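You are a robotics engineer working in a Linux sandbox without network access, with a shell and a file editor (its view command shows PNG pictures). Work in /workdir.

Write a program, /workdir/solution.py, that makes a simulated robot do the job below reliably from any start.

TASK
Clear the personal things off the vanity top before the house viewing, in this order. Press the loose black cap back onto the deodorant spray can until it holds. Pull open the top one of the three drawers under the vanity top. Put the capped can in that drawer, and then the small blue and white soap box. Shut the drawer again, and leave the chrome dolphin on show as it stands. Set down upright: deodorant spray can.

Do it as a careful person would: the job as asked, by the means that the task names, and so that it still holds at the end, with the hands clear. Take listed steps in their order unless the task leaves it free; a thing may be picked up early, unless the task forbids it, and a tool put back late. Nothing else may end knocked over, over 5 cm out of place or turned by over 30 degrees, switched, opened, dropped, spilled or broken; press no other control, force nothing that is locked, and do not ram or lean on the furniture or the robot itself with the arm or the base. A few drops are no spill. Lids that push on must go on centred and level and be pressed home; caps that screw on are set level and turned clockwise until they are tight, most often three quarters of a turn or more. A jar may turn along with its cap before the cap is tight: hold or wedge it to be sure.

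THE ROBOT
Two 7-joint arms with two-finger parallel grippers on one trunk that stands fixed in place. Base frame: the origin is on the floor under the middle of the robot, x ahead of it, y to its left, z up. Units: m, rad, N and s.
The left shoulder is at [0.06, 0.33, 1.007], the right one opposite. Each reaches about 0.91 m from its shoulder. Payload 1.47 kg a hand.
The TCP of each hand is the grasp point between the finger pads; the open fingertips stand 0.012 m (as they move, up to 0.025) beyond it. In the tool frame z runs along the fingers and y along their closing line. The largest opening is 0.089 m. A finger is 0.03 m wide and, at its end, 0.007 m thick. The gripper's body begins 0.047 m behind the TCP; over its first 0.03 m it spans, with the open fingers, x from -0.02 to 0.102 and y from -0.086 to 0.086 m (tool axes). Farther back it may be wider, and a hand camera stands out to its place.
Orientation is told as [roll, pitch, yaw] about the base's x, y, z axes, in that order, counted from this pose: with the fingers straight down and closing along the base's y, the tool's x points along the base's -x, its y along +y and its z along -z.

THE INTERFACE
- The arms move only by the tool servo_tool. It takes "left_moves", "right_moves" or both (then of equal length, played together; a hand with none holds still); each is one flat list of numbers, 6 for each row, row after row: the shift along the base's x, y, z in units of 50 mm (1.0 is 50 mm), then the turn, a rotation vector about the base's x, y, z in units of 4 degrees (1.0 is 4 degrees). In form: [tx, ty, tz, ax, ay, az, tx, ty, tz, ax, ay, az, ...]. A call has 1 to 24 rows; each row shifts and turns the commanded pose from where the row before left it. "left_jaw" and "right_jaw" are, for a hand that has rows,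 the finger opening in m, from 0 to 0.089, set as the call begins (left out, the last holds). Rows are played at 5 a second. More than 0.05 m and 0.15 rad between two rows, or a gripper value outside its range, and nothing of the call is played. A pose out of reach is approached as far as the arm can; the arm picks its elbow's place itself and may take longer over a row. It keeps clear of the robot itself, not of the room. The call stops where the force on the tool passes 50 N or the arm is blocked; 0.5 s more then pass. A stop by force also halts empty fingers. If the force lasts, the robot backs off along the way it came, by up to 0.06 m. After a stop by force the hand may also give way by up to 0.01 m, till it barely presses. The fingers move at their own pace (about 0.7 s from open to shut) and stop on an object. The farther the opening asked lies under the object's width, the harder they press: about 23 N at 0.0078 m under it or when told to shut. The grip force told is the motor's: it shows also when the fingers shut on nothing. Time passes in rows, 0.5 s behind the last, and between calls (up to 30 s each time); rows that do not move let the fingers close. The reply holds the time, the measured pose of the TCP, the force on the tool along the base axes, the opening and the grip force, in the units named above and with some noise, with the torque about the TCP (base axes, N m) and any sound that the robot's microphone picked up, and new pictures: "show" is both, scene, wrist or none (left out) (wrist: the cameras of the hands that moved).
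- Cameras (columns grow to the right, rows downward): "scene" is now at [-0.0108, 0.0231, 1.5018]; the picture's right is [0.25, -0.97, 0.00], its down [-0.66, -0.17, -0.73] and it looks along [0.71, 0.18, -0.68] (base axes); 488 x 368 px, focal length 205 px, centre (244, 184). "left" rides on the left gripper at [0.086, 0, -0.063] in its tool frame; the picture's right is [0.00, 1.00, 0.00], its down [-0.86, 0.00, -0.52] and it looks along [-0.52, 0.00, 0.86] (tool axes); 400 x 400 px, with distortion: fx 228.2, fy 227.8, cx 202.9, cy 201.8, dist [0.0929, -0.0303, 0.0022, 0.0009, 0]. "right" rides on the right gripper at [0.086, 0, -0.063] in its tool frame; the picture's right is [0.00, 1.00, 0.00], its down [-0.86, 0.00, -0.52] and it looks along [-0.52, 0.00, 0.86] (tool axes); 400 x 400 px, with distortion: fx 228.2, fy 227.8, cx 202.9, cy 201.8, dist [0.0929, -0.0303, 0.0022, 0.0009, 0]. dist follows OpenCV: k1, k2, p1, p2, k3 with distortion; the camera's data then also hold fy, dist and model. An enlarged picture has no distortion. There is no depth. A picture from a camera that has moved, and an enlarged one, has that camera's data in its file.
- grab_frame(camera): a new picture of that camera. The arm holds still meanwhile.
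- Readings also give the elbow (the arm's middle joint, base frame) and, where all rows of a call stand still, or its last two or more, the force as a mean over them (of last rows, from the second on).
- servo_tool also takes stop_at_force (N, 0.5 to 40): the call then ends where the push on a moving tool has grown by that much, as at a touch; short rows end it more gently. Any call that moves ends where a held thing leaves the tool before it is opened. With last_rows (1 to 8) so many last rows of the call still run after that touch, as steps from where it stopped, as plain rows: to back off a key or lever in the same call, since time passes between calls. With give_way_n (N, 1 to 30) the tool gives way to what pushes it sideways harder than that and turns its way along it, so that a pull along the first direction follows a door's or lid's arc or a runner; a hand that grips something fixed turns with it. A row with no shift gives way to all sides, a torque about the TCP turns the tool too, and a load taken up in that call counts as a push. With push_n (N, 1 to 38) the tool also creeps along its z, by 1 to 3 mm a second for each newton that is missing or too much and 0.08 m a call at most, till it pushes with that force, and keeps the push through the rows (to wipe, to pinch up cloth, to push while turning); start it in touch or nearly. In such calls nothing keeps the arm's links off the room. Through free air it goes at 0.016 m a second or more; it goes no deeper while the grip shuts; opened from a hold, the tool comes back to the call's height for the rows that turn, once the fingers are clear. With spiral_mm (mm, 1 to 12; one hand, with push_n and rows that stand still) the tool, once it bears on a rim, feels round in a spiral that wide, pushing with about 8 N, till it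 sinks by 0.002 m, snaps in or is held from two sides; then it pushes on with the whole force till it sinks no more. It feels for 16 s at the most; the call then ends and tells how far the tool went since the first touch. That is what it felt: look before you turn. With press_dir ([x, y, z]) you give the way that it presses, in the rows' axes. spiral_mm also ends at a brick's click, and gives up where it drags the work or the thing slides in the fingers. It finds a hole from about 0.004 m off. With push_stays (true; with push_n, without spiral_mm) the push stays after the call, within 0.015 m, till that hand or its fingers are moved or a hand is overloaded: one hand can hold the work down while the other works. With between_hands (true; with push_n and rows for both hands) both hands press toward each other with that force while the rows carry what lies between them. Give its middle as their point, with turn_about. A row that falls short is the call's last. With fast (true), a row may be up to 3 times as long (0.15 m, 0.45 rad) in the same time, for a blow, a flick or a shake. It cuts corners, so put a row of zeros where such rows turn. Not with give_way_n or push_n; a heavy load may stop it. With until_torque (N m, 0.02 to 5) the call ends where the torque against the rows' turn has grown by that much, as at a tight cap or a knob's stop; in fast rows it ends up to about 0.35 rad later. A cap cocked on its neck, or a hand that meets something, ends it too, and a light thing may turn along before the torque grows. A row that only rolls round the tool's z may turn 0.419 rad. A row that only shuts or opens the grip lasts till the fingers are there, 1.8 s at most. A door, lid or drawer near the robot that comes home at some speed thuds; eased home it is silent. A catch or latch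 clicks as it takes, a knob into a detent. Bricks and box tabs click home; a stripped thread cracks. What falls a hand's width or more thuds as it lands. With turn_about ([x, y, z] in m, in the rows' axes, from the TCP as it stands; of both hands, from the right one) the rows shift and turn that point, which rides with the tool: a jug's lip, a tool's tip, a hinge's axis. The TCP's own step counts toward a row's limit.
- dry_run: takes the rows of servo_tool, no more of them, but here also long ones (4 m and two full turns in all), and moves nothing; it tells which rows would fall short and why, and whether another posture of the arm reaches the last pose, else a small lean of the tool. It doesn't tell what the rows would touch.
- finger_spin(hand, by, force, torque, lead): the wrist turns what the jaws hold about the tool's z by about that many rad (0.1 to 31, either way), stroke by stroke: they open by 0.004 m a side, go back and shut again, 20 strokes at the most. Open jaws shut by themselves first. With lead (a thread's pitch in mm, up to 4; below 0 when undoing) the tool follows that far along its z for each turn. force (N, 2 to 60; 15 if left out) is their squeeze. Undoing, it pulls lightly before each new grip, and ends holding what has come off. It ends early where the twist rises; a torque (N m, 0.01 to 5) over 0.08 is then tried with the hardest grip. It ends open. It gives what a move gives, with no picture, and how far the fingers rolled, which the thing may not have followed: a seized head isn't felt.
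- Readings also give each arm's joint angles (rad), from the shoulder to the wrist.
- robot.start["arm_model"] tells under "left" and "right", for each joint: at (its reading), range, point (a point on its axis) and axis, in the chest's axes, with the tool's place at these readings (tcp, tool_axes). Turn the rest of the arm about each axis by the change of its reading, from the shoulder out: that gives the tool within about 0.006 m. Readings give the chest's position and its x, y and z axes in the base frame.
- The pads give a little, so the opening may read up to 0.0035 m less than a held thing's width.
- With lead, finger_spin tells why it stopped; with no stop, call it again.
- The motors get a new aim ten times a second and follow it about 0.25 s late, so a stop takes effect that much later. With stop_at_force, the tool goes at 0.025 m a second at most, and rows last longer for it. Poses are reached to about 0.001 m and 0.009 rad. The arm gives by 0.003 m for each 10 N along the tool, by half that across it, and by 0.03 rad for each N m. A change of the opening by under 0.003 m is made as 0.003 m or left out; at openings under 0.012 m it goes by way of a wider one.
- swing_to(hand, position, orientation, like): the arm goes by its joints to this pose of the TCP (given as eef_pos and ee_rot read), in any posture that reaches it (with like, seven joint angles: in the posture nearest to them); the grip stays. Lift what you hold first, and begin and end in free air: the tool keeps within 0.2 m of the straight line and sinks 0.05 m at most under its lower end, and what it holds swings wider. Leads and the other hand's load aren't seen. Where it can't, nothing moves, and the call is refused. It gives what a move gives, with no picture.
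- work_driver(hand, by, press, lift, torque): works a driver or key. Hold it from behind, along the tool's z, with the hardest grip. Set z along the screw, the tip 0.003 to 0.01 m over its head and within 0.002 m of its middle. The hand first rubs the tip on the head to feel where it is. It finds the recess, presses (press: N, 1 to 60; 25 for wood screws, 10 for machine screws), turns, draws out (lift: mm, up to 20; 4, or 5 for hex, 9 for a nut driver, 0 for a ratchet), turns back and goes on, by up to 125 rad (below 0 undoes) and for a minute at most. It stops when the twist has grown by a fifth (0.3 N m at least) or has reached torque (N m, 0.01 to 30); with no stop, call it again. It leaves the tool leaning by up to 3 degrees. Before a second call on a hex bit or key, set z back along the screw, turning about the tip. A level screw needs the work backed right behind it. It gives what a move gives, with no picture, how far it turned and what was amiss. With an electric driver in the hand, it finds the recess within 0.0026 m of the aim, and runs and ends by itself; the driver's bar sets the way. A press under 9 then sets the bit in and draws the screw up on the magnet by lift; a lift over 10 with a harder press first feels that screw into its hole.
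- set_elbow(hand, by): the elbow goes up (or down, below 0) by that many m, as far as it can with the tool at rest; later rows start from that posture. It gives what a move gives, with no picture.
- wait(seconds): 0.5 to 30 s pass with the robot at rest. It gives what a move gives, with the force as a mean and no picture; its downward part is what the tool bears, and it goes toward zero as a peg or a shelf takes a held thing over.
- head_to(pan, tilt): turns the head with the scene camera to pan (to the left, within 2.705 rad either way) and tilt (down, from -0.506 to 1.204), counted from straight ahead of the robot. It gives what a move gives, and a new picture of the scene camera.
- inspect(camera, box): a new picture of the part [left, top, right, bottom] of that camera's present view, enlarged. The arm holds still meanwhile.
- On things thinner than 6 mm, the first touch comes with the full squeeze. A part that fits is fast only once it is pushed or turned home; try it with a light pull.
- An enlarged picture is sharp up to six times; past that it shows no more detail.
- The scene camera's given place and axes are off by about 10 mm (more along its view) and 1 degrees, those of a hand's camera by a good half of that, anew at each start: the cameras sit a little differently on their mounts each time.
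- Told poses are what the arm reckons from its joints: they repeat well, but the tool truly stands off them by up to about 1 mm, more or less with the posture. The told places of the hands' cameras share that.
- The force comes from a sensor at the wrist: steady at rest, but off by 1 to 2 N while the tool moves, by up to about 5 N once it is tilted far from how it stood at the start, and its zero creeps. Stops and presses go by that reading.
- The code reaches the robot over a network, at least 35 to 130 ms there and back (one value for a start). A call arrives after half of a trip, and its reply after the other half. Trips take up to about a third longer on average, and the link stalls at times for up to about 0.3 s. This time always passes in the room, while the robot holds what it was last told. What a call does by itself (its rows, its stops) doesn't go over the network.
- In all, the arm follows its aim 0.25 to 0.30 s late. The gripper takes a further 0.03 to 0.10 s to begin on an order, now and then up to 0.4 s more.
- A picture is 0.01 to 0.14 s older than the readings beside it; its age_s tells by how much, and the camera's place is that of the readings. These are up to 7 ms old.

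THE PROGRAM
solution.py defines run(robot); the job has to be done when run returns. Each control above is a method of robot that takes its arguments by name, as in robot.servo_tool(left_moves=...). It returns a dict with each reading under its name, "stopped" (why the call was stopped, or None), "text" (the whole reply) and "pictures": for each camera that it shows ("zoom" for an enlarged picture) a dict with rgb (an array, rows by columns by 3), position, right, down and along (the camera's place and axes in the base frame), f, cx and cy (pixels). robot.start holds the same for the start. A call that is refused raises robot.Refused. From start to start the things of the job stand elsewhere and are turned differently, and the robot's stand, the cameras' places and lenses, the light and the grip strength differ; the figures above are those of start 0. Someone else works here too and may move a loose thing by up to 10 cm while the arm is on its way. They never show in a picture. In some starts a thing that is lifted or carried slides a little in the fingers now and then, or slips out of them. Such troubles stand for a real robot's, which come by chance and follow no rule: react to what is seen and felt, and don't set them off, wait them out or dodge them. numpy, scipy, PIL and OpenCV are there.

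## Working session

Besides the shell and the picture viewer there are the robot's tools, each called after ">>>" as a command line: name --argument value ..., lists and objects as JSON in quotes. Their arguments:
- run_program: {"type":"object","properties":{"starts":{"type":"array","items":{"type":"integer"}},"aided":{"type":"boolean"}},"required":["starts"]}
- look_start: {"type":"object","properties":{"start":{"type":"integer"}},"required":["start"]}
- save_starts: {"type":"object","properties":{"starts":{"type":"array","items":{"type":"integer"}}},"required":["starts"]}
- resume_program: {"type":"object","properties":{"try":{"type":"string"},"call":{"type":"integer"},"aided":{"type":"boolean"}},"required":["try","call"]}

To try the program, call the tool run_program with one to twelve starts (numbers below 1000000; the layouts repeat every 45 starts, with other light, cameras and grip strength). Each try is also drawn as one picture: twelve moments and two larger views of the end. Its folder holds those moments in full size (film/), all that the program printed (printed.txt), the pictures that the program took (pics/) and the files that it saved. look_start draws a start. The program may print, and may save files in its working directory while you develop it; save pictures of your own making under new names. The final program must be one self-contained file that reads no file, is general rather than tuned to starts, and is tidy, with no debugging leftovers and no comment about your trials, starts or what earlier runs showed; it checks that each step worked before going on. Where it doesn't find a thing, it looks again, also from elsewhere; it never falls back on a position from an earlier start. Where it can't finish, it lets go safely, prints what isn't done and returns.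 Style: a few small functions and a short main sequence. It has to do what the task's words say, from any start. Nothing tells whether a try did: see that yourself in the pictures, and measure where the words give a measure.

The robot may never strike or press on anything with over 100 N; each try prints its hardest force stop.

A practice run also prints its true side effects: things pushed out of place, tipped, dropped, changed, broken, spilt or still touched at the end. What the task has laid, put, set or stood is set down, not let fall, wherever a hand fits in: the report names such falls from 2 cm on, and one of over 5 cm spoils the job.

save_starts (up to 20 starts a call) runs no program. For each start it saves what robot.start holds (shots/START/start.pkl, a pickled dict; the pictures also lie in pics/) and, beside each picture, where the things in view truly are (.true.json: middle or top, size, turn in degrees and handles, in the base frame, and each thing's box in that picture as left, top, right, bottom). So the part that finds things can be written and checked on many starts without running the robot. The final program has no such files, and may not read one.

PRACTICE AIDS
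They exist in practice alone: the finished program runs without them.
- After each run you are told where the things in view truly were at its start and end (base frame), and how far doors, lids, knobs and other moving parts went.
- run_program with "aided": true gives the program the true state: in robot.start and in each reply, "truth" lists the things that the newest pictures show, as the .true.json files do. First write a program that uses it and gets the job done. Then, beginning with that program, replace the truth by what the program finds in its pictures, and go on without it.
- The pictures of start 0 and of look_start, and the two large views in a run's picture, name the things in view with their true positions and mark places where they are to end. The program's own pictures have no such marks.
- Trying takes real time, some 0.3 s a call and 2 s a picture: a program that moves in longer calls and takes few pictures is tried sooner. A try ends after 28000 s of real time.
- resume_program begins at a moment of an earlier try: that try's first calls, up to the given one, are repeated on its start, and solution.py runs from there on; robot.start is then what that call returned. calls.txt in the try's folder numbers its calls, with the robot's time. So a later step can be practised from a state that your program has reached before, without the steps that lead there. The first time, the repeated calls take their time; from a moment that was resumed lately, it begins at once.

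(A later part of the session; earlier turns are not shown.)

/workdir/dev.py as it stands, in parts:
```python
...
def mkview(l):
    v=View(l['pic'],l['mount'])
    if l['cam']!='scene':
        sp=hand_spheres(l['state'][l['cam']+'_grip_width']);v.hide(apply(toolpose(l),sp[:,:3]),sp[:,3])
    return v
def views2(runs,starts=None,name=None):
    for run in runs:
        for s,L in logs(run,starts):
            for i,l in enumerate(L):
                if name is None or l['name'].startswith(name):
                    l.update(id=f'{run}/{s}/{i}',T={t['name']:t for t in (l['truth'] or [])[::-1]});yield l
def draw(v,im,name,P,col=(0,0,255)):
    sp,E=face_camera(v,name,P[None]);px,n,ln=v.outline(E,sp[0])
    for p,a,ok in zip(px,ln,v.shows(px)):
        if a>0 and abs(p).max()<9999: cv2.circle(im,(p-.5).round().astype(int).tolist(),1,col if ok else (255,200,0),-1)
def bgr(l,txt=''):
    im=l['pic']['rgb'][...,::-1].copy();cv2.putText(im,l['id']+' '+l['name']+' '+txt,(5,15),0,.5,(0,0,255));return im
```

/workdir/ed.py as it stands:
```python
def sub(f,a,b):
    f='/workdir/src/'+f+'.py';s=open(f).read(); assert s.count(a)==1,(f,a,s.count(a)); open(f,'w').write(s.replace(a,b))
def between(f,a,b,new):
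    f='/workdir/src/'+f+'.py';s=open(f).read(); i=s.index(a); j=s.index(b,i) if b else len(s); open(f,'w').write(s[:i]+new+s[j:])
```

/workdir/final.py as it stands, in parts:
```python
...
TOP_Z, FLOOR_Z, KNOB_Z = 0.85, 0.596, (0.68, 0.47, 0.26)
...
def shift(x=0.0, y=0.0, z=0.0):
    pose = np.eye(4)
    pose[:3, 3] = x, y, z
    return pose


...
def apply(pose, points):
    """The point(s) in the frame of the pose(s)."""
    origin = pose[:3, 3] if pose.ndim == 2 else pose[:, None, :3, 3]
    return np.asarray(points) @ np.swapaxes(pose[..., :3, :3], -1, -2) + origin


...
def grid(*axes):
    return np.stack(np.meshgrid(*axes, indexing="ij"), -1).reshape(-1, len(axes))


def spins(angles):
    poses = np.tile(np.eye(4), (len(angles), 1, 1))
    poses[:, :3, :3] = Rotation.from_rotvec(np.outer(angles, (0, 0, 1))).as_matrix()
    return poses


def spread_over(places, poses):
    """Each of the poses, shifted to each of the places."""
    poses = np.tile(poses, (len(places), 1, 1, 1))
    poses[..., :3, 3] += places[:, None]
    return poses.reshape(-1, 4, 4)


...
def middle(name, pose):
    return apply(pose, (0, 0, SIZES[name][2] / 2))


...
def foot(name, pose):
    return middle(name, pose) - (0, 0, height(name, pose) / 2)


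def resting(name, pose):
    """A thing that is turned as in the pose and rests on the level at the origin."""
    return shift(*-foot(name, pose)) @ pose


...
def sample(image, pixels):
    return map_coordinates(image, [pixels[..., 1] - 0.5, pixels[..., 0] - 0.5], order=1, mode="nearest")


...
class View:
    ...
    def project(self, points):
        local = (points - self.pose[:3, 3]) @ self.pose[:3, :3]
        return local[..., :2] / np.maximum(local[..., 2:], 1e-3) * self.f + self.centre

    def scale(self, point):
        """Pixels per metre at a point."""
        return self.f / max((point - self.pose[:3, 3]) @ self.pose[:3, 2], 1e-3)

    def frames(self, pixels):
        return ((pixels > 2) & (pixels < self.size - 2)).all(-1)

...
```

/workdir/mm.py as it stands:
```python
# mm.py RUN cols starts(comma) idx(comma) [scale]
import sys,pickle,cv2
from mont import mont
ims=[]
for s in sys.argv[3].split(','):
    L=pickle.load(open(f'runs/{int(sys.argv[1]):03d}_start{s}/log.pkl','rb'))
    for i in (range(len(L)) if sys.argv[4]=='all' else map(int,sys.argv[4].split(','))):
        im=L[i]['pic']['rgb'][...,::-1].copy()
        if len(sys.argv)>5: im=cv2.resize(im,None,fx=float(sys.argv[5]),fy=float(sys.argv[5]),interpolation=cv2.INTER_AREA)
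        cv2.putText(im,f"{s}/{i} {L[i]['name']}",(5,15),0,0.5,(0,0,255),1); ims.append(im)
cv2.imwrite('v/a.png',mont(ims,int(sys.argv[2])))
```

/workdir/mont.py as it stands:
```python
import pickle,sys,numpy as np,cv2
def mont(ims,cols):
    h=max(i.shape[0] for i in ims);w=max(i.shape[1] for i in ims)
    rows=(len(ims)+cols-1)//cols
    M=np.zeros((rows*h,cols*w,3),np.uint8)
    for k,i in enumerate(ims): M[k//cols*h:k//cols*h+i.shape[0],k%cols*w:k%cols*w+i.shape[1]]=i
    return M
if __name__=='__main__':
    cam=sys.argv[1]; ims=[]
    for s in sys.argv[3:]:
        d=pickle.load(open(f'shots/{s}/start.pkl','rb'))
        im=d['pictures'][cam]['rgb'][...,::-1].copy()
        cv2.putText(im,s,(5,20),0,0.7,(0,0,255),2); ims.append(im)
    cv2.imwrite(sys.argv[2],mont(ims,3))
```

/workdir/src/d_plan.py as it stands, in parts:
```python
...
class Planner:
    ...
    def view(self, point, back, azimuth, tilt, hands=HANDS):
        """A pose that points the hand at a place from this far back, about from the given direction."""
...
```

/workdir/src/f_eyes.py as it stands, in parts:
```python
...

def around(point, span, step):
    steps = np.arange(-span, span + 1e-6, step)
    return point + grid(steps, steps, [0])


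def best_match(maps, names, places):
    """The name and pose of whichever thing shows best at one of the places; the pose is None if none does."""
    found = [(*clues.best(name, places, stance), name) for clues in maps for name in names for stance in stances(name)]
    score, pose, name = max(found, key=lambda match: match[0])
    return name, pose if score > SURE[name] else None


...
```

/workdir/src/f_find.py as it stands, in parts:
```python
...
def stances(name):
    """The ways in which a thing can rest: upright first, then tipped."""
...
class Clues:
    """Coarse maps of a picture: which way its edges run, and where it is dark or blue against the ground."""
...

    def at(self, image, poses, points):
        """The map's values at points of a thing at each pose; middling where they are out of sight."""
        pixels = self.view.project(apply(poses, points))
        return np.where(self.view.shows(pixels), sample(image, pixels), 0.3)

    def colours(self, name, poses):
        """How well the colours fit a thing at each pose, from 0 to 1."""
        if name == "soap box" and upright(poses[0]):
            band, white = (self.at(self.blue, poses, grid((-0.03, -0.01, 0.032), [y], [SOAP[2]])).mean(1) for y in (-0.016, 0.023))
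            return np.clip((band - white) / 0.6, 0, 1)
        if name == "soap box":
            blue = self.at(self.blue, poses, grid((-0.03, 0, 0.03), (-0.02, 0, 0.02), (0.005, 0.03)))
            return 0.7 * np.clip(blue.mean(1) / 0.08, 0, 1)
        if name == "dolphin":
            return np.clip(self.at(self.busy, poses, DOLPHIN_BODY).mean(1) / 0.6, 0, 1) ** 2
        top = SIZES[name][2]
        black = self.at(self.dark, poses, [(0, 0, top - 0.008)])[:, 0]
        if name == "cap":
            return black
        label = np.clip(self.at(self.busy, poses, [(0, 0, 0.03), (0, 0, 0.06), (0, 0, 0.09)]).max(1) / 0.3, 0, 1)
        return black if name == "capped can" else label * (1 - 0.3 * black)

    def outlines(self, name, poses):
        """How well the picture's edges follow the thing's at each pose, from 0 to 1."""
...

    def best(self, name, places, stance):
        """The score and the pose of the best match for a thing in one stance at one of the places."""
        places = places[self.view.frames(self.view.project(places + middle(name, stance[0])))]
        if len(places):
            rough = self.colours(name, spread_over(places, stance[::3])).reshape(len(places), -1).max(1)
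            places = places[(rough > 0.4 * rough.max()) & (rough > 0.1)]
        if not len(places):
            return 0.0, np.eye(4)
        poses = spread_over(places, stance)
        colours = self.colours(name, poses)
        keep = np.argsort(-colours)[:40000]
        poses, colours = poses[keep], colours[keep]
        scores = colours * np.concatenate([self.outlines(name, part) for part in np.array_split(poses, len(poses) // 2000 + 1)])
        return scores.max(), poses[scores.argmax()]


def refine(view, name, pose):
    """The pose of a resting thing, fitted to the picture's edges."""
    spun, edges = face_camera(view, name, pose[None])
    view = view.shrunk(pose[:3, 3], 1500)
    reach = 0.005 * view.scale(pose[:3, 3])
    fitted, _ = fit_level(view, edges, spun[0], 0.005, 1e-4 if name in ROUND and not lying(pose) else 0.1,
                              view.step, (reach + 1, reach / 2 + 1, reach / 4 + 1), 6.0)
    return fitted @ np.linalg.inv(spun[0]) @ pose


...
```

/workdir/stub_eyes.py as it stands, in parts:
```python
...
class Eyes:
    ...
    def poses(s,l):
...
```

>>> run_program --starts '[3,5,7,8,10,46]' --aided true

```text
start 3: the program ran to its end; ended at 309 s after 141 calls; force stops 0; side effects: deodorant tipped; picture: runs/020_start3/film.png
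truly, at the start (base frame, m): deodorant can middle [0.676, -0.093, 0.927], turned -56.0 degrees; vanity top drawer middle [0.743, 0.01, 0.638], slid to 0.0 (shut 0.0, open 0.293); soap box middle [0.907, 0.03, 0.867], turned 88.0 degrees
truly, at the end (base frame, m): deodorant can middle [0.514, -0.13, 0.62], turned 76.0 degrees; vanity top drawer middle [0.466, 0.01, 0.638], slid to 0.2775 (shut 0.0, open 0.293); vanity top drawer top [0.526, 0.01, 0.596], turned -90.0 degrees; soap box middle [0.907, 0.03, 0.867], turned 88.0 degrees
truly, parts that move: vanity top drawer slides from 0 (shut) to 293 (open) mm: 0 at the start, 0 to 277.7 on the way, 277.5 at the end; vanity middle drawer slides from 0 (shut) to 293 (open) mm: 0 at the start, 0 to 0 on the way, 0 at the end
 STOP 266.9 stopped in row 13 (right hand): the held thing left the tool; the commanded pose is now the measured one
 trouble 266.9 #25 the capped can slipped out of the fingers
 trouble 278.7 #27 no way to reach it was found
 trouble 285.4 #29 no way to reach it was found
 trouble 292.2 #31 no way to reach it was found
 trouble 298.7 #33 no way to reach it was found
 trouble 305.3 #35 no way to reach it was found
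 trouble 308.8 #35 no way to reach it was found
Not done (no way to reach it was found): put the can in, put the soap box in, shut the drawer
 t 308.8 pics 36 real 378

start 5: the program ran to its end; ended at 527 s after 220 calls; force stops 0; side effects: none; picture: runs/020_start5/film.png
truly, at the start (base frame, m): deodorant can middle [0.631, -0.075, 0.927], turned -88.0 degrees; vanity top drawer middle [0.693, 0.01, 0.638], slid to 0.0 (shut 0.0, open 0.293); soap box middle [0.644, 0.142, 0.867], turned 110.0 degrees
truly, at the end (base frame, m): vanity top drawer middle [0.693, 0.01, 0.638], slid to -0.0 (shut 0.0, open 0.293); soap box middle [0.69, 0.085, 0.613], turned 45.0 degrees
truly, parts that move: vanity top drawer slides from 0 (shut) to 293 (open) mm: 0 at the start, 0 to 278.9 on the way, -0 at the end; vanity middle drawer slides from 0 (shut) to 293 (open) mm: 0 at the start, 0 to 0 on the way, 0 at the end; side basin cold tap turns from 0 (shut) to 90 (open) degrees: 0 at the start, 0 to 0 on the way, 0 at the end; side basin right door turns from 0 (shut) to 100 (open) degrees: 0 at the start, 0 to 0 on the way, 0 at the end
 t 526.6 pics 41 real 512

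start 7: the program ran to its end; ended at 505 s after 213 calls; force stops 0; side effects: none; picture: runs/020_start7/film.png
truly, at the start (base frame, m): deodorant can middle [0.826, 0.123, 0.927], turned 89.0 degrees; vanity top drawer middle [0.743, 0.06, 0.638], slid to 0.0 (shut 0.0, open 0.293); soap box middle [0.838, -0.048, 0.867], turned 163.0 degrees
truly, at the end (base frame, m): deodorant can middle [0.7, -0.046, 0.673], turned 0.0 degrees; vanity top drawer middle [0.743, 0.06, 0.638], slid to -0.0 (shut 0.0, open 0.293); soap box middle [0.781, 0.105, 0.613], turned 135.0 degrees
truly, parts that move: vanity top drawer slides from 0 (shut) to 293 (open) mm: 0 at the start, 0 to 275.8 on the way, -0 at the end; side basin cold tap turns from 0 (shut) to 90 (open) degrees: 0 at the start, 0 to 0 on the way, 0 at the end; vanity middle drawer slides from 0 (shut) to 293 (open) mm: 0 at the start, 0 to 0 on the way, 0 at the end; side basin right door turns from 0 (shut) to 100 (open) degrees: 0 at the start, 0 to 0 on the way, 0 at the end
 t 504.8 pics 41 real 495

start 8: the program ran to its end; ended at 1049 s after 357 calls; force stops 0; side effects: deodorant tipped; picture: runs/020_start8/film.png
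truly, at the start (base frame, m): deodorant can middle [0.869, -0.018, 0.927], turned -9.0 degrees; vanity top drawer middle [0.695, 0.214, 0.638], slid to 0.0 (shut 0.0, open 0.293); soap box middle [0.754, 0.293, 0.867], turned 116.0 degrees
truly, at the end (base frame, m): deodorant can middle [0.448, 0.149, 0.62], turned -23.0 degrees; vanity top drawer middle [0.505, 0.025, 0.638], slid to 0.2682 (shut 0.0, open 0.293); vanity top drawer top [0.548, 0.067, 0.596], turned -45.0 degrees; soap box middle [0.754, 0.293, 0.867], turned 116.0 degrees
truly, parts that move: vanity top drawer slides from 0 (shut) to 293 (open) mm: 0 at the start, 0 to 268.2 on the way, 268.2 at the end; side basin cold tap turns from 0 (shut) to 90 (open) degrees: 0 at the start, 0 to 0 on the way, 0 at the end; vanity middle drawer slides from 0 (shut) to 293 (open) mm: 0 at the start, 0 to 0 on the way, 0 at the end
 STOP 277.9 stopped in row 8 (right hand): the held thing left the tool; the commanded pose is now the measured one
 trouble 277.9 #26 the capped can slipped out of the fingers
 trouble 406.0 #39 not found: capped can
 trouble 558.0 #52 not found: capped can
 trouble 710.7 #65 not found: capped can
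 trouble 865.7 #78 not found: capped can
 trouble 1020.4 #92 not found: capped can
 trouble 1049.0 #92 not found: capped can
Not done (not found: capped can): put the can in, put the soap box in, shut the drawer
 t 1049.0 pics 93 real 1131

start 10: the program ran to its end; ended at 577 s after 248 calls; force stops 0; side effects: none; picture: runs/020_start10/film.png
truly, at the start (base frame, m): deodorant can middle [0.804, 0.06, 0.927], turned 88.0 degrees; vanity top drawer middle [0.693, 0.01, 0.638], slid to 0.0 (shut 0.0, open 0.293); soap box middle [0.582, -0.093, 0.867], turned -61.0 degrees; lid middle [0.68, -0.2, 0.871], turned 180.0 degrees
truly, at the end (base frame, m): deodorant can middle [0.652, -0.094, 0.673], turned -3.0 degrees; vanity top drawer middle [0.693, 0.01, 0.638], slid to 0.0 (shut 0.0, open 0.293); soap box middle [0.706, 0.094, 0.613], turned -45.0 degrees
truly, parts that move: vanity top drawer slides from 0 (shut) to 293 (open) mm: 0 at the start, 0 to 276.9 on the way, 0 at the end; side basin cold tap turns from 0 (shut) to 90 (open) degrees: 0 at the start, 0 to 0 on the way, 0 at the end; side basin hot tap turns from 0 (shut) to 90 (open) degrees: 0 at the start, 0 to 0 on the way, 0 at the end; vanity middle drawer slides from 0 (shut) to 293 (open) mm: 0 at the start, 0 to 0 on the way, 0 at the end
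 trouble 372.1 #35 the soap box is no longer where it was
 STOP 451.7 stopped in row 14 (right hand): the held thing left the tool; the commanded pose is now the measured one
 trouble 451.7 #44 stopped in row 14 (right hand): the held thing left the tool; the commanded pose is now the measured
 trouble 465.3 #44 the soap box slipped out of the fingers
 t 576.9 pics 49 real 574

start 46: the program ran to its end; ended at 508 s after 215 calls; force stops 0; side effects: none; picture: runs/020_start46/film.png
truly, at the start (base frame, m): deodorant can middle [0.66, -0.103, 0.927], turned 171.0 degrees; vanity top drawer middle [0.793, 0.06, 0.638], slid to 0.0 (shut 0.0, open 0.293); soap box middle [0.792, 0.146, 0.867], turned -139.0 degrees
truly, at the end (base frame, m): deodorant can middle [0.747, -0.039, 0.673], turned -116.0 degrees; vanity top drawer middle [0.793, 0.06, 0.638], slid to -0.0 (shut 0.0, open 0.293); soap box middle [0.789, 0.141, 0.613], turned -76.0 degrees
truly, parts that move: vanity top drawer slides from 0 (shut) to 293 (open) mm: 0 at the start, 0 to 271.4 on the way, -0 at the end; vanity middle drawer slides from 0 (shut) to 293 (open) mm: 0 at the start, 0 to 0 on the way, 0 at the end; side basin cold tap turns from 0 (shut) to 90 (open) degrees: 0 at the start, 0 to 0 on the way, 0 at the end; side basin right door turns from 0 (shut) to 100 (open) degrees: 0 at the start, 0 to 0 on the way, 0 at the end
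 t 508.3 pics 51 real 513
```

```bash
cd /workdir; for s in 3 8; do echo == $s; cut -c1-150 runs/020_start$s/notes.txt | sed -n '17,45p'; grep -n "left the tool" -B6 -A3 runs/020_start$s/calls.txt | cut -c1-220; done; echo == 10;  cut -c1-150 runs/020_start10/notes.txt | tail -32; python mm.py 20 4 3,8 24,25,26,27 0.8
```

```text
== 3
100 slide 0.275 ('right', 6.4, [-0.75])
146 out 0.2124
152 slide 0.275 ('left', 0.2, [-0.0])
177 out 0.2746
205 #20 examine capped can -> capped can [ 0.095 -0.103  0.85 ] 1.0 0.8 err [-1. -1.] tilt 0
205 #21 examine soap box -> soap box [0.325 0.019 0.85 ] 1.0 0.78 err [-4. -2.] tilt 0
205 #22 examine dolphin -> dolphin [ 0.243 -0.432  0.85 ] 1.0 0.68 
205 carry capped can ('right', 2.0, [0.5, 0.5])
247 #23 track capped can -> capped can [ 0.096 -0.102  0.85 ] 1.0 0.89 err [-1. -0.] tilt 0
250 #24 track capped can -> capped can [ 0.096 -0.101  0.85 ] 1.0 0.96 err [-0.  1.] tilt 0
253 #25 track capped can -> capped can [ 0.096 -0.102  0.85 ] 1.0 0.76 err [-0. -0.] tilt 0
267 STOP stopped in row 13 (right hand): the held thing left the tool; the commanded pose is now the measured one
267 heard thud
267 FAILED the capped can slipped out of the fingers
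279 #27 examine capped can -> capped can [-0.06  -0.14   0.596] 0.0 0.69 err [ 3. -2.] tilt 90
279 carry capped can None
279 carry capped can None
279 FAILED no way to reach it was found
285 #29 examine capped can -> capped can [-0.06  -0.14   0.596] 0.0 0.69 err [ 4. -2.] tilt 90
285 carry capped can None
285 carry capped can None
285 FAILED no way to reach it was found
292 #31 examine capped can -> capped can [-0.06  -0.14   0.596] 0.0 0.69 err [ 3. -2.] tilt 90
292 carry capped can None
292 carry capped can None
292 FAILED no way to reach it was found
299 #33 examine capped can -> capped can [-0.06  -0.14   0.596] 0.0 0.69 err [ 3. -2.] tilt 90
299 carry capped can None
299 carry capped can None
== 8
141 slide 0.275 ('left', 0.5, [-0.75])
197 out 0.2685
226 #21 examine capped can -> capped can [ 0.12  -0.288  0.85 ] 1.0 0.8 err [1. 1.] tilt 0
226 #22 examine soap box -> soap box [0.259 0.013 0.85 ] 1.0 0.71 err [2. 0.] tilt 0
226 #23 examine dolphin -> dolphin [ 0.239 -0.451  0.85 ] 1.0 0.7 
226 carry capped can ('right', 2.7, [0.9, 0.9])
258 #24 track capped can -> capped can [ 0.118 -0.288  0.85 ] 1.0 0.82 err [-0. -1.] tilt 0
262 #25 track capped can -> capped can [ 0.118 -0.288  0.85 ] 1.0 0.94 err [-0. -1.] tilt 0
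265 #26 track capped can -> capped can [ 0.12  -0.288  0.85 ] 1.0 0.69 err [1. 0.] tilt 0
278 STOP stopped in row 8 (right hand): the held thing left the tool; the commanded pose is now the measured one
278 heard thud, thud
278 FAILED the capped can slipped out of the fingers
326 #31 examine soap box -> soap box [0.258 0.012 0.85 ] 1.0 0.7 err [ 1. -1.] tilt 0
326 #32 examine dolphin -> dolphin [ 0.239 -0.451  0.85 ] 1.0 0.68 
364 #35 examine can -> can [ 0.235 -0.011  0.85 ] 0.0 0.52 err [307. 110.] tilt 90
364 #36 examine dolphin -> dolphin [ 0.244 -0.461  0.85 ] 1.0 0.5 
406 #39 examine dolphin -> dolphin [ 0.236 -0.453  0.85 ] 1.0 0.67 
406 FAILED not found: capped can
478 #44 examine soap box -> soap box [0.257 0.012 0.85 ] 1.0 0.71 err [ 1. -1.] tilt 0
478 #45 examine dolphin -> dolphin [ 0.238 -0.451  0.85 ] 1.0 0.67 
516 #48 examine can -> can [ 0.235 -0.011  0.85 ] 0.0 0.52 err [308. 110.] tilt 90
516 #49 examine dolphin -> dolphin [ 0.239 -0.462  0.85 ] 1.0 0.45 
558 #52 examine dolphin -> dolphin [ 0.236 -0.452  0.85 ] 1.0 0.66 
558 FAILED not found: capped can
629 #57 examine soap box -> soap box [0.258 0.012 0.85 ] 1.0 0.7 err [ 1. -1.] tilt 0
629 #58 examine dolphin -> dolphin [ 0.238 -0.451  0.85 ] 1.0 0.71 
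670 #61 examine can -> can [0.257 0.049 0.85 ] 0.0 0.48 err [281. 168.] tilt 90
670 #62 examine dolphin -> dolphin [ 0.245 -0.462  0.85 ] 1.0 0.49 
711 #65 examine dolphin -> dolphin [ 0.237 -0.453  0.85 ] 1.0 0.68 
== 10
231 #22 examine dolphin -> dolphin [ 0.243 -0.432  0.85 ] 1.0 0.65 
231 carry capped can ('left', 2.4, [0.7, 0.7])
276 #23 track capped can -> capped can [0.274 0.051 0.85 ] 1.0 0.89 err [-0. -1.] tilt 0
280 #24 track capped can -> capped can [0.273 0.051 0.85 ] 1.0 0.91 err [-1. -1.] tilt 0
283 #25 track capped can -> capped can [0.275 0.05  0.85 ] 1.0 0.76 err [ 1. -2.] tilt 0
307 lower -0.0002 [-0.2 -0.4 -0.2]
308 #25 track capped can -> capped can [-0.155 -0.105  0.596] 1.0 0.76 err [-430. -154.] tilt 0
322 #27 examine capped can -> capped can [-0.153 -0.104  0.596] 1.0 0.89 err [1. 1.] tilt 0
328 #29 examine capped can -> capped can [-0.153 -0.104  0.596] 1.0 0.9 err [1. 1.] tilt 0
345 #32 examine soap box -> soap box [ 0.054 -0.102  0.85 ] 1.0 0.72 err [1. 0.] tilt 0
345 #33 examine dolphin -> dolphin [ 0.243 -0.432  0.85 ] 1.0 0.66 
345 carry soap box ('right', 1.3, [0.25, 0.25])
369 #34 track soap box -> soap box [ 0.054 -0.103  0.85 ] 1.0 0.82 err [ 1. -0.] tilt 0
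372 FAILED the soap box is no longer where it was
397 #37 examine capped can -> capped can [-0.153 -0.104  0.596] 1.0 0.89 err [1. 1.] tilt 0
415 #40 examine soap box -> soap box [ 0.112 -0.164  0.85 ] 1.0 0.77 err [0. 0.] tilt 0
415 #41 examine dolphin -> dolphin [ 0.243 -0.432  0.85 ] 1.0 0.66 
415 carry soap box ('right', 1.3, [0.25, 0.25])
438 #42 track soap box -> soap box [ 0.112 -0.165  0.85 ] 1.0 0.83 err [ 1. -1.] tilt 0
442 #43 track soap box -> soap box [ 0.112 -0.166  0.85 ] 1.0 0.81 err [ 1. -2.] tilt 0
445 #44 track soap box -> soap box [ 0.112 -0.166  0.85 ] 1.0 0.56 err [ 0. -2.] tilt 0
452 STOP stopped in row 14 (right hand): the held thing left the tool; the commanded pose is now the measured one
452 heard thud
452 FAILED stopped in row 14 (right hand): the held thing left the tool; the commanded pose is now the measured one
465 FAILED the soap box slipped out of the fingers
485 #46 examine capped can -> capped can [-0.153 -0.104  0.596] 1.0 0.89 err [1. 1.] tilt 0
485 #47 examine soap box -> soap box [-0.099  0.084  0.596] 1.0 0.82 err [2. 1.] tilt 0
485 slide 0.0 ('left', 12.2, [-0.0])
510 out 0.1178
516 slide 0.0 ('right', 0.4, [-0.75])
548 out -0.0007
575 out -0.005
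```

View /workdir/v/a.png

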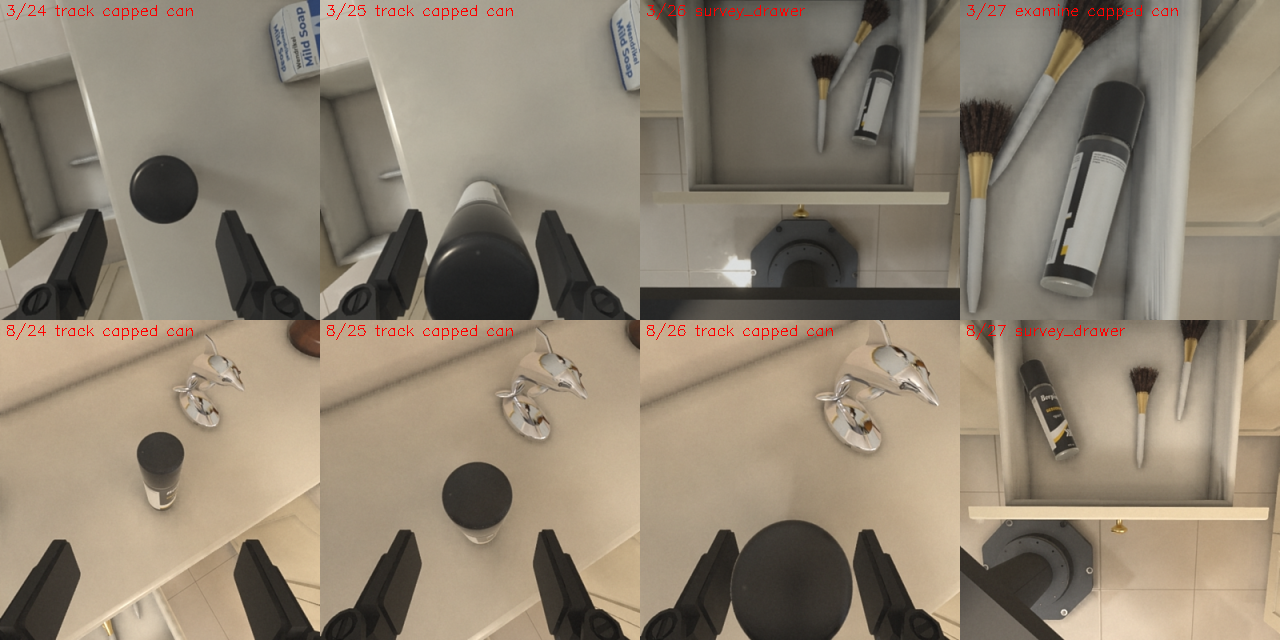

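```bash
cd /workdir && cat > t2.py <<'P'
from dev import *
ims=[]
for l in views2([20],[8,3],'survey_drawer'):
    T=l['T'].get('deodorant can')
    if not T or T['tilt']<80 or len(ims)>=4: continue
    v=mkview(l);D=l['vanity']@shift(-l['out'])
    places=apply(D,grid(np.arange(.07,.37,.004),np.arange(-.16,.161,.004),[FLOOR_Z]));C=Clues(v,places.mean(0))
    sc,p=C.best('capped can',places,stances('capped can')[1]);print(l['id'],l.get('scores'),sc,middle('capped can',p).round(3),T['centre'],C.view.scale(places.mean(0)))
    ps=spread_over(around(np.r_[T['centre'][:2],FLOOR_Z],.02,.004),stances('capped can')[1]);c=C.colours('capped can',ps);o=C.outlines('capped can',ps);k=(c*o).argmax();print('  ',c[k],o[k],o.max())
    im=bgr(l);draw(v,im,'capped can',p);draw(v,im,'capped can',ps[o.argmax()],(0,255,0));ims.append(im)
    if l['id']=='20/3/26': ims+=[]
cv2.imwrite('v/a.png',mont(ims[:1],1))
ims=[]
for l in list(views2([20],[8],'survey_drawer'))[1:3]:
    v=mkview(l);D=l['vanity']@shift(-l['out']);T=l['T']['deodorant can']
    places=apply(D,grid(np.arange(.07,.37,.004),np.arange(-.16,.161,.004),[FLOOR_Z]));C=Clues(v,places.mean(0))
    sc,p=C.best('capped can',places,stances('capped can')[1]);print(l['id'],[x[:2] for x in l.get('scores')],sc,middle('capped can',p).round(3),T['centre'],C.view.scale(places.mean(0)))
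    ps=spread_over(around(np.r_[T['centre'][:2],FLOOR_Z],.02,.004),stances('capped can')[1]);c=C.colours('capped can',ps);o=C.outlines('capped can',ps);k=(c*o).argmax();print('  ',c[k],o[k],o.max())
    im=bgr(l);draw(v,im,'capped can',p);draw(v,im,'capped can',ps[o.argmax()],(0,255,0));ims.append(cv2.resize(im,None,fx=1.6,fy=1.6))
cv2.imwrite('v/a.png',mont(ims,2))
P
export OMP_NUM_THREADS=1 OPENBLAS_NUM_THREADS=1; python t2.py 2>&1 | grep -v "^20/3\|array\|\[ *-\?[01]\." | cut -c1-250; python t2.py 2>&1 | tail -4 | cut -c1-250
```

```text
         4.34988216e-01],
       [-9.57884834e-18,  9.87688341e-01, -1.56434465e-01,
        -1.23197751e-01],
         6.20000000e-01],
   1.0 0.6201201581055366 0.6201201581055366
         4.34988216e-01],
       [-9.57884834e-18,  9.87688341e-01, -1.56434465e-01,
        -1.23197751e-01],
         6.20000000e-01],
   1.0 0.6186044291640935 0.6186044291640935
         4.34988216e-01],
       [-9.57884834e-18,  9.87688341e-01, -1.56434465e-01,
        -1.23197751e-01],
         6.20000000e-01],
   1.0 0.6163271167069546 0.6163271167069546
         4.34988216e-01],
       [-9.57884834e-18,  9.87688341e-01, -1.56434465e-01,
        -1.23197751e-01],
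         6.20000000e-01],
   1.0 0.6099737599598849 0.6099737599598849
   1.0 0.5333951510871608 0.5333951510871608
   1.0 0.5332373805770737 0.5332373805770737
20/8/27 [('capped can', 0.45), ('capped can', 0.55)] 0.5482427910155475 [0.45  0.156 0.62 ] [0.448, 0.149, 0.62] 600.0
   1.0 0.5333951510871608 0.5333951510871608
20/8/28 [('capped can', 0.47), ('capped can', 0.55)] 0.5511060618544211 [0.452 0.159 0.62 ] [0.448, 0.149, 0.62] 600.0
   1.0 0.5332373805770737 0.5332373805770737
```

View /workdir/v/a.png

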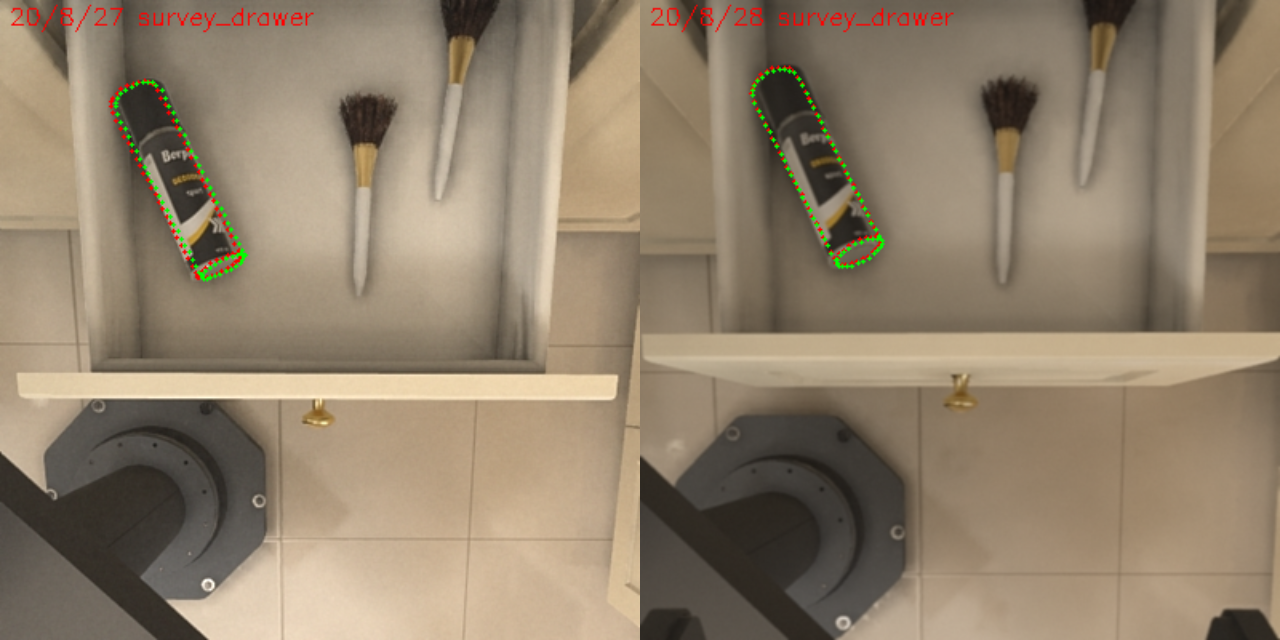

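```bash
cd /workdir && cat ev2.py ev3.py | head -90; ls runs/0{15,16,17,18,20}*/log.pkl | wc -l
```

```text
from ev1 import *
rng=np.random.default_rng(0)
for l in views([17,15],[int(a) for a in sys.argv[1:]] or None):
    if l['name'][:5]!='track': continue
    n=l['name'][6:];T=truths(l)
    if n not in T or n=='soap box' and l['id'][:4]=='17/0': continue
    c,tilt,yaw=T[n]
    if c[2]>.95 and n=='cap': continue
    v=mkview(l);t=time.time()
    if not v.shows(v.project(c[None]))[0] and v.scale(c)<1000: continue
    if n=='can':
        h=[m for m in views([int(l['id'].split('/')[0])],[int(l['id'].split('/')[1])]) if m['name']=='held cap'][0]['hold'];v.hide([apply(toolpose(l)@np.linalg.inv(h),(0,0,.03))],[.027])
    a=np.arange(-.05,.05,.003);places=np.r_[c[:2]+rng.uniform(-.02,.02,2),TOP_Z]+grid(a,a,[0])
    C=Clues(v,places.mean(0));R=[C.best(n,places,s) for s in stances(n)]
    k=int(tilt==90);P,match=refine(v,n,R[k][1]);e=(mid(n,P)-c)*1e3
    ex=''
    if n=='soap box': ex=f'yaw {(np.degrees(heading(P[:3,0]))-yaw+180)%360-180:.0f}'
    if n=='cap' and k==0: ex=f"shade {np.median(C.at(C.shade,P[None],ring(.015,CAP_H,1).points)):.2f}"
    print(l['id'],n,tilt,f'{v.scale(c):.0f}',' '.join(f'{r[0]:.2f}' for r in R),f'e {e[0]:.1f} {e[1]:.1f} m {match:.2f}',ex,f'{time.time()-t:.1f}s',flush=True)
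from ev1 import *
DP=pickle.load(open('dolposes.pkl','rb'))
for l in views([16,17],[int(a) for a in sys.argv[1:]] or None):
    run,s,i=l['id'].split('/')
    if l['name'] not in('surveyz','dolphin') or int(i)>12: continue
    v=mkview(l);T=truths(l);t=time.time()
    if not v.shows(v.project(apply(DP[s],[(0,0,0)])))[0]: continue
    places=apply(l['vanity'],grid(np.arange(.02,.42,.004),np.arange(-.56,.27,.004),[TOP_Z]))
    for n in T: v.hide_thing(n,shift(*T[n][0][:2],TOP_Z)@turn(z=np.radians(T[n][2])))
    C=Clues(v,places.mean(0))
    sc,P=C.best('dolphin',places,stances('dolphin')[0]);d=np.linalg.inv(DP[s])@P
    C.view.hide_thing('dolphin',DP[s]);s2=C.best('dolphin',places,stances('dolphin')[0])[0]
    print(l['id'],f'{sc:.2f} other {s2:.2f}',(d[:2,3]*1e3).round(),np.degrees(heading(d[:3,0])).round(),f'{time.time()-t:.1f}s',flush=True)
29
```

```bash
cd /workdir && python - <<'P'
from ed import *
between('f_find','    def best(','def refine(','''    def fittest(self, name, poses):
        colours = self.colours(name, poses)
        keep = np.argsort(-colours)[:40000]
        parts = np.array_split(poses[keep], len(keep) // 2000 + 1)
        scores = colours[keep] * np.concatenate([self.outlines(name, part) for part in parts])
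        return scores.max(), poses[keep[scores.argmax()]]

    def best(self, name, places, stance):
        """The score and the pose of the best match for a thing in one stance at one of the places."""
        places = places[self.view.frames(self.view.project(places + middle(name, stance[0])))]
        if len(places):
            rough = self.colours(name, spread_over(places, stance[::3])).reshape(len(places), -1).max(1)
            places = places[(rough > 0.4 * rough.max()) & (rough > 0.1)]
        if not len(places):
            return 0.0, np.eye(4)
        _, pose = self.fittest(name, spread_over(places, stance))
        turns = spins(np.arange(-0.08, 0.09, 0.02) if len(stance) > 1 else [0]) @ resting(name, pose)
        return self.fittest(name, spread_over(around(foot(name, pose), 0.003, 0.001), turns))


''')
sub('f_find','''        label = np.clip(self.at(self.busy, poses, [(0, 0, 0.03), (0, 0, 0.06), (0, 0, 0.09)]).max(1) / 0.3, 0, 1)
        return black if name == "capped can" else label * (1 - 0.3 * black)
''','''        body = [(0, 0, 0.03), (0, 0, 0.06), (0, 0, 0.09)]
        label = np.clip(self.at(self.busy, poses, body).max(1) / 0.3, 0, 1) * (1 - 0.3 * black)
        return (black if name == "capped can" else label) * (1 - 0.5 * self.at(self.blue, poses, body, 0).max(1))
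''')
sub('f_find','''    def at(self, image, poses, points):
        """The map's values at points of a thing at each pose; middling where they are out of sight."""''','''    def at(self, image, poses, points, unseen=0.3):
        """The map's values at points of a thing at each pose."""''')
sub('f_find','sample(image, pixels), 0.3)','sample(image, pixels), unseen)')
between('f_eyes','def around(','def best_match','')
sub('a_base','def spins(','''def around(point, span, step):
    steps = np.arange(-span, span + 1e-6, step)
    return point + grid(steps, steps, [0])


def spins(''')
P
cat > ev5.py <<'P'
from dev import *
def tr(l):
    T=l['T'];o={}
    if 'deodorant can' in T: o['can']=T['deodorant can']
    if 'lid' in T: o['cap']=T['lid']
    if 'soap box' in T: o['soap box']=T['soap box']
    return o
for l in views2([int(sys.argv[1])],[int(a) for a in sys.argv[2:]] or None,'examine'):
    n=l['name'][8:];sc=l.get('scores');
    if n=='dolphin' or not sc or int(l['id'].split('/')[2])>50: continue
    best=max(sc,key=lambda x:x[1]);v=mkview(l);C=Clues(v,best[2][:3,3]);pl=around(foot(best[0],best[2]),.018,.003)
    T=tr(l).get({'capped can':'can'}.get(n,n));ok=T and (np.linalg.norm((middle(best[0],best[2])-T['centre'])[:2])<.015,T['tilt'])
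    print(l['id'],n,ok,'was',best[1],' | '.join(m[:6]+' '+' '.join(f'{C.best(m,pl,s)[0]:.2f}' for s in stances(m)) for m in('cap','can','capped can','soap box')),flush=True)
P
export OMP_NUM_THREADS=1 OPENBLAS_NUM_THREADS=1; python ev5.py 20 3 7 46 > p0.txt & python ev5.py 20 8 10 > p1.txt; wait; cat p0.txt p1.txt | sed 's/np.//g' | awk '{k=$2 $3 $4 $5 $6; split($1,a,"/"); k=a[2] k; if(c[k]++<2) print}'
```

```text
20/3/4 can (False_, 0) was 0.74 cap 0.09 0.10 | can 0.00 0.39 | capped 0.00 0.16 | soap b 0.28 0.48 0.34 0.00
20/3/5 soap box (False_, 0) was 0.83 cap 0.00 0.00 | can 0.00 0.00 | capped 0.00 0.00 | soap b 0.00 0.00 0.00 0.00
20/3/6 cap None was 0.85 cap 0.86 0.69 | can 0.27 0.42 | capped 0.06 0.06 | soap b 0.00 0.00 0.00 0.00
20/3/14 capped can (True_, 0) was 0.81 cap 0.39 0.44 | can 0.34 0.36 | capped 0.83 0.40 | soap b 0.00 0.00 0.00 0.00
20/3/15 soap box (True_, 0) was 0.78 cap 0.20 0.26 | can 0.05 0.49 | capped 0.00 0.11 | soap b 0.80 0.56 0.48 0.29
20/3/20 capped can (True_, 0) was 0.8 cap 0.39 0.46 | can 0.34 0.38 | capped 0.82 0.40 | soap b 0.00 0.00 0.00 0.00
20/3/21 soap box (True_, 0) was 0.78 cap 0.20 0.28 | can 0.04 0.46 | capped 0.00 0.11 | soap b 0.80 0.56 0.48 0.29
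20/3/27 capped can (True_, 90) was 0.69 cap 0.04 0.48 | can 0.27 0.56 | capped 0.39 0.79 | soap b 0.00 0.00 0.00 0.00
20/3/29 capped can (True_, 90) was 0.69 cap 0.04 0.48 | can 0.27 0.56 | capped 0.39 0.79 | soap b 0.00 0.00 0.00 0.00
20/7/4 can (False_, 0) was 0.76 cap 0.00 0.00 | can 0.00 0.00 | capped 0.00 0.00 | soap b 0.00 0.00 0.00 0.00
20/7/5 soap box (False_, 0) was 0.83 cap 0.02 0.01 | can 0.00 0.09 | capped 0.00 0.02 | soap b 0.01 0.02 0.03 0.00
20/7/6 cap None was 0.84 cap 0.87 0.73 | can 0.33 0.36 | capped 0.08 0.06 | soap b 0.00 0.00 0.00 0.00
20/7/14 capped can (True_, 0) was 0.76 cap 0.04 0.43 | can 0.39 0.27 | capped 0.77 0.28 | soap b 0.00 0.00 0.00 0.00
20/7/15 soap box (True_, 0) was 0.73 cap 0.18 0.26 | can 0.15 0.34 | capped 0.03 0.05 | soap b 0.74 0.51 0.32 0.19
20/7/20 capped can (True_, 0) was 0.77 cap 0.04 0.46 | can 0.40 0.27 | capped 0.78 0.29 | soap b 0.00 0.00 0.00 0.00
20/7/21 soap box (True_, 0) was 0.74 cap 0.15 0.23 | can 0.15 0.34 | capped 0.03 0.05 | soap b 0.74 0.51 0.33 0.21
20/46/4 can (True_, 0) was 0.77 cap 0.14 0.16 | can 0.77 0.27 | capped 0.14 0.09 | soap b 0.00 0.00 0.00 0.00
20/46/5 soap box (False_, 0) was 0.8 cap 0.00 0.00 | can 0.00 0.00 | capped 0.00 0.00 | soap b 0.00 0.00 0.00 0.00
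20/46/6 cap None was 0.83 cap 0.86 0.73 | can 0.26 0.43 | capped 0.07 0.06 | soap b 0.00 0.00 0.00 0.00
20/46/13 can (False_, 0) was 0.73 cap 0.00 0.00 | can 0.00 0.00 | capped 0.00 0.00 | soap b 0.00 0.00 0.00 0.00
20/46/14 soap box (False_, 0) was 0.82 cap 0.00 0.00 | can 0.00 0.00 | capped 0.00 0.00 | soap b 0.00 0.00 0.00 0.00
20/46/15 cap None was 0.84 cap 0.86 0.73 | can 0.27 0.38 | capped 0.08 0.08 | soap b 0.00 0.00 0.00 0.00
20/46/23 capped can (True_, 0) was 0.78 cap 0.31 0.40 | can 0.35 0.33 | capped 0.78 0.25 | soap b 0.00 0.00 0.00 0.00
20/46/24 soap box (True_, 0) was 0.78 cap 0.21 0.38 | can 0.20 0.21 | capped 0.04 0.07 | soap b 0.84 0.59 0.33 0.42
20/46/30 capped can (True_, 0) was 0.77 cap 0.31 0.42 | can 0.36 0.33 | capped 0.77 0.25 | soap b 0.00 0.00 0.00 0.00
20/46/31 soap box (True_, 0) was 0.76 cap 0.20 0.38 | can 0.20 0.22 | capped 0.04 0.07 | soap b 0.82 0.57 0.34 0.42
20/8/5 can (True_, 0) was 0.74 cap 0.35 0.44 | can 0.76 0.29 | capped 0.10 0.30 | soap b 0.00 0.00 0.00 0.00
20/8/6 soap box (False_, 0) was 0.82 cap 0.00 0.00 | can 0.00 0.00 | capped 0.00 0.00 | soap b 0.00 0.00 0.00 0.00
20/8/7 cap None was 0.84 cap 0.86 0.71 | can 0.28 0.36 | capped 0.07 0.06 | soap b 0.00 0.02 0.00 0.00
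20/8/15 capped can (True_, 0) was 0.8 cap 0.32 0.43 | can 0.39 0.31 | capped 0.81 0.27 | soap b 0.00 0.00 0.00 0.00
20/8/16 soap box (True_, 0) was 0.71 cap 0.32 0.40 | can 0.05 0.40 | capped 0.01 0.08 | soap b 0.73 0.50 0.32 0.15
20/8/21 capped can (True_, 0) was 0.8 cap 0.31 0.44 | can 0.38 0.32 | capped 0.82 0.27 | soap b 0.00 0.00 0.00 0.00
20/8/22 soap box (True_, 0) was 0.71 cap 0.31 0.41 | can 0.04 0.40 | capped 0.01 0.08 | soap b 0.73 0.50 0.32 0.15
20/8/35 can (False_, 90) was 0.52 cap 0.24 0.39 | can 0.05 0.52 | capped 0.00 0.18 | soap b 0.40 0.25 0.26 0.16
20/8/48 can (False_, 90) was 0.52 cap 0.22 0.38 | can 0.05 0.52 | capped 0.00 0.18 | soap b 0.31 0.25 0.24 0.15
20/10/4 can (False_, 0) was 0.75 cap 0.00 0.00 | can 0.00 0.00 | capped 0.00 0.00 | soap b 0.00 0.00 0.00 0.00
20/10/5 soap box (False_, 0) was 0.83 cap 0.00 0.00 | can 0.00 0.00 | capped 0.00 0.00 | soap b 0.00 0.00 0.00 0.00
20/10/6 cap None was 0.84 cap 0.86 0.73 | can 0.36 0.33 | capped 0.08 0.13 | soap b 0.00 0.00 0.00 0.07
20/10/14 capped can (True_, 0) was 0.75 cap 0.04 0.43 | can 0.37 0.23 | capped 0.75 0.24 | soap b 0.00 0.00 0.00 0.00
20/10/15 soap box (True_, 0) was 0.72 cap 0.19 0.27 | can 0.15 0.36 | capped 0.02 0.10 | soap b 0.80 0.56 0.48 0.46
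20/10/20 capped can (True_, 0) was 0.76 cap 0.04 0.43 | can 0.38 0.22 | capped 0.76 0.24 | soap b 0.00 0.00 0.00 0.00
20/10/21 soap box (True_, 0) was 0.74 cap 0.18 0.32 | can 0.15 0.32 | capped 0.02 0.13 | soap b 0.79 0.55 0.49 0.46
```

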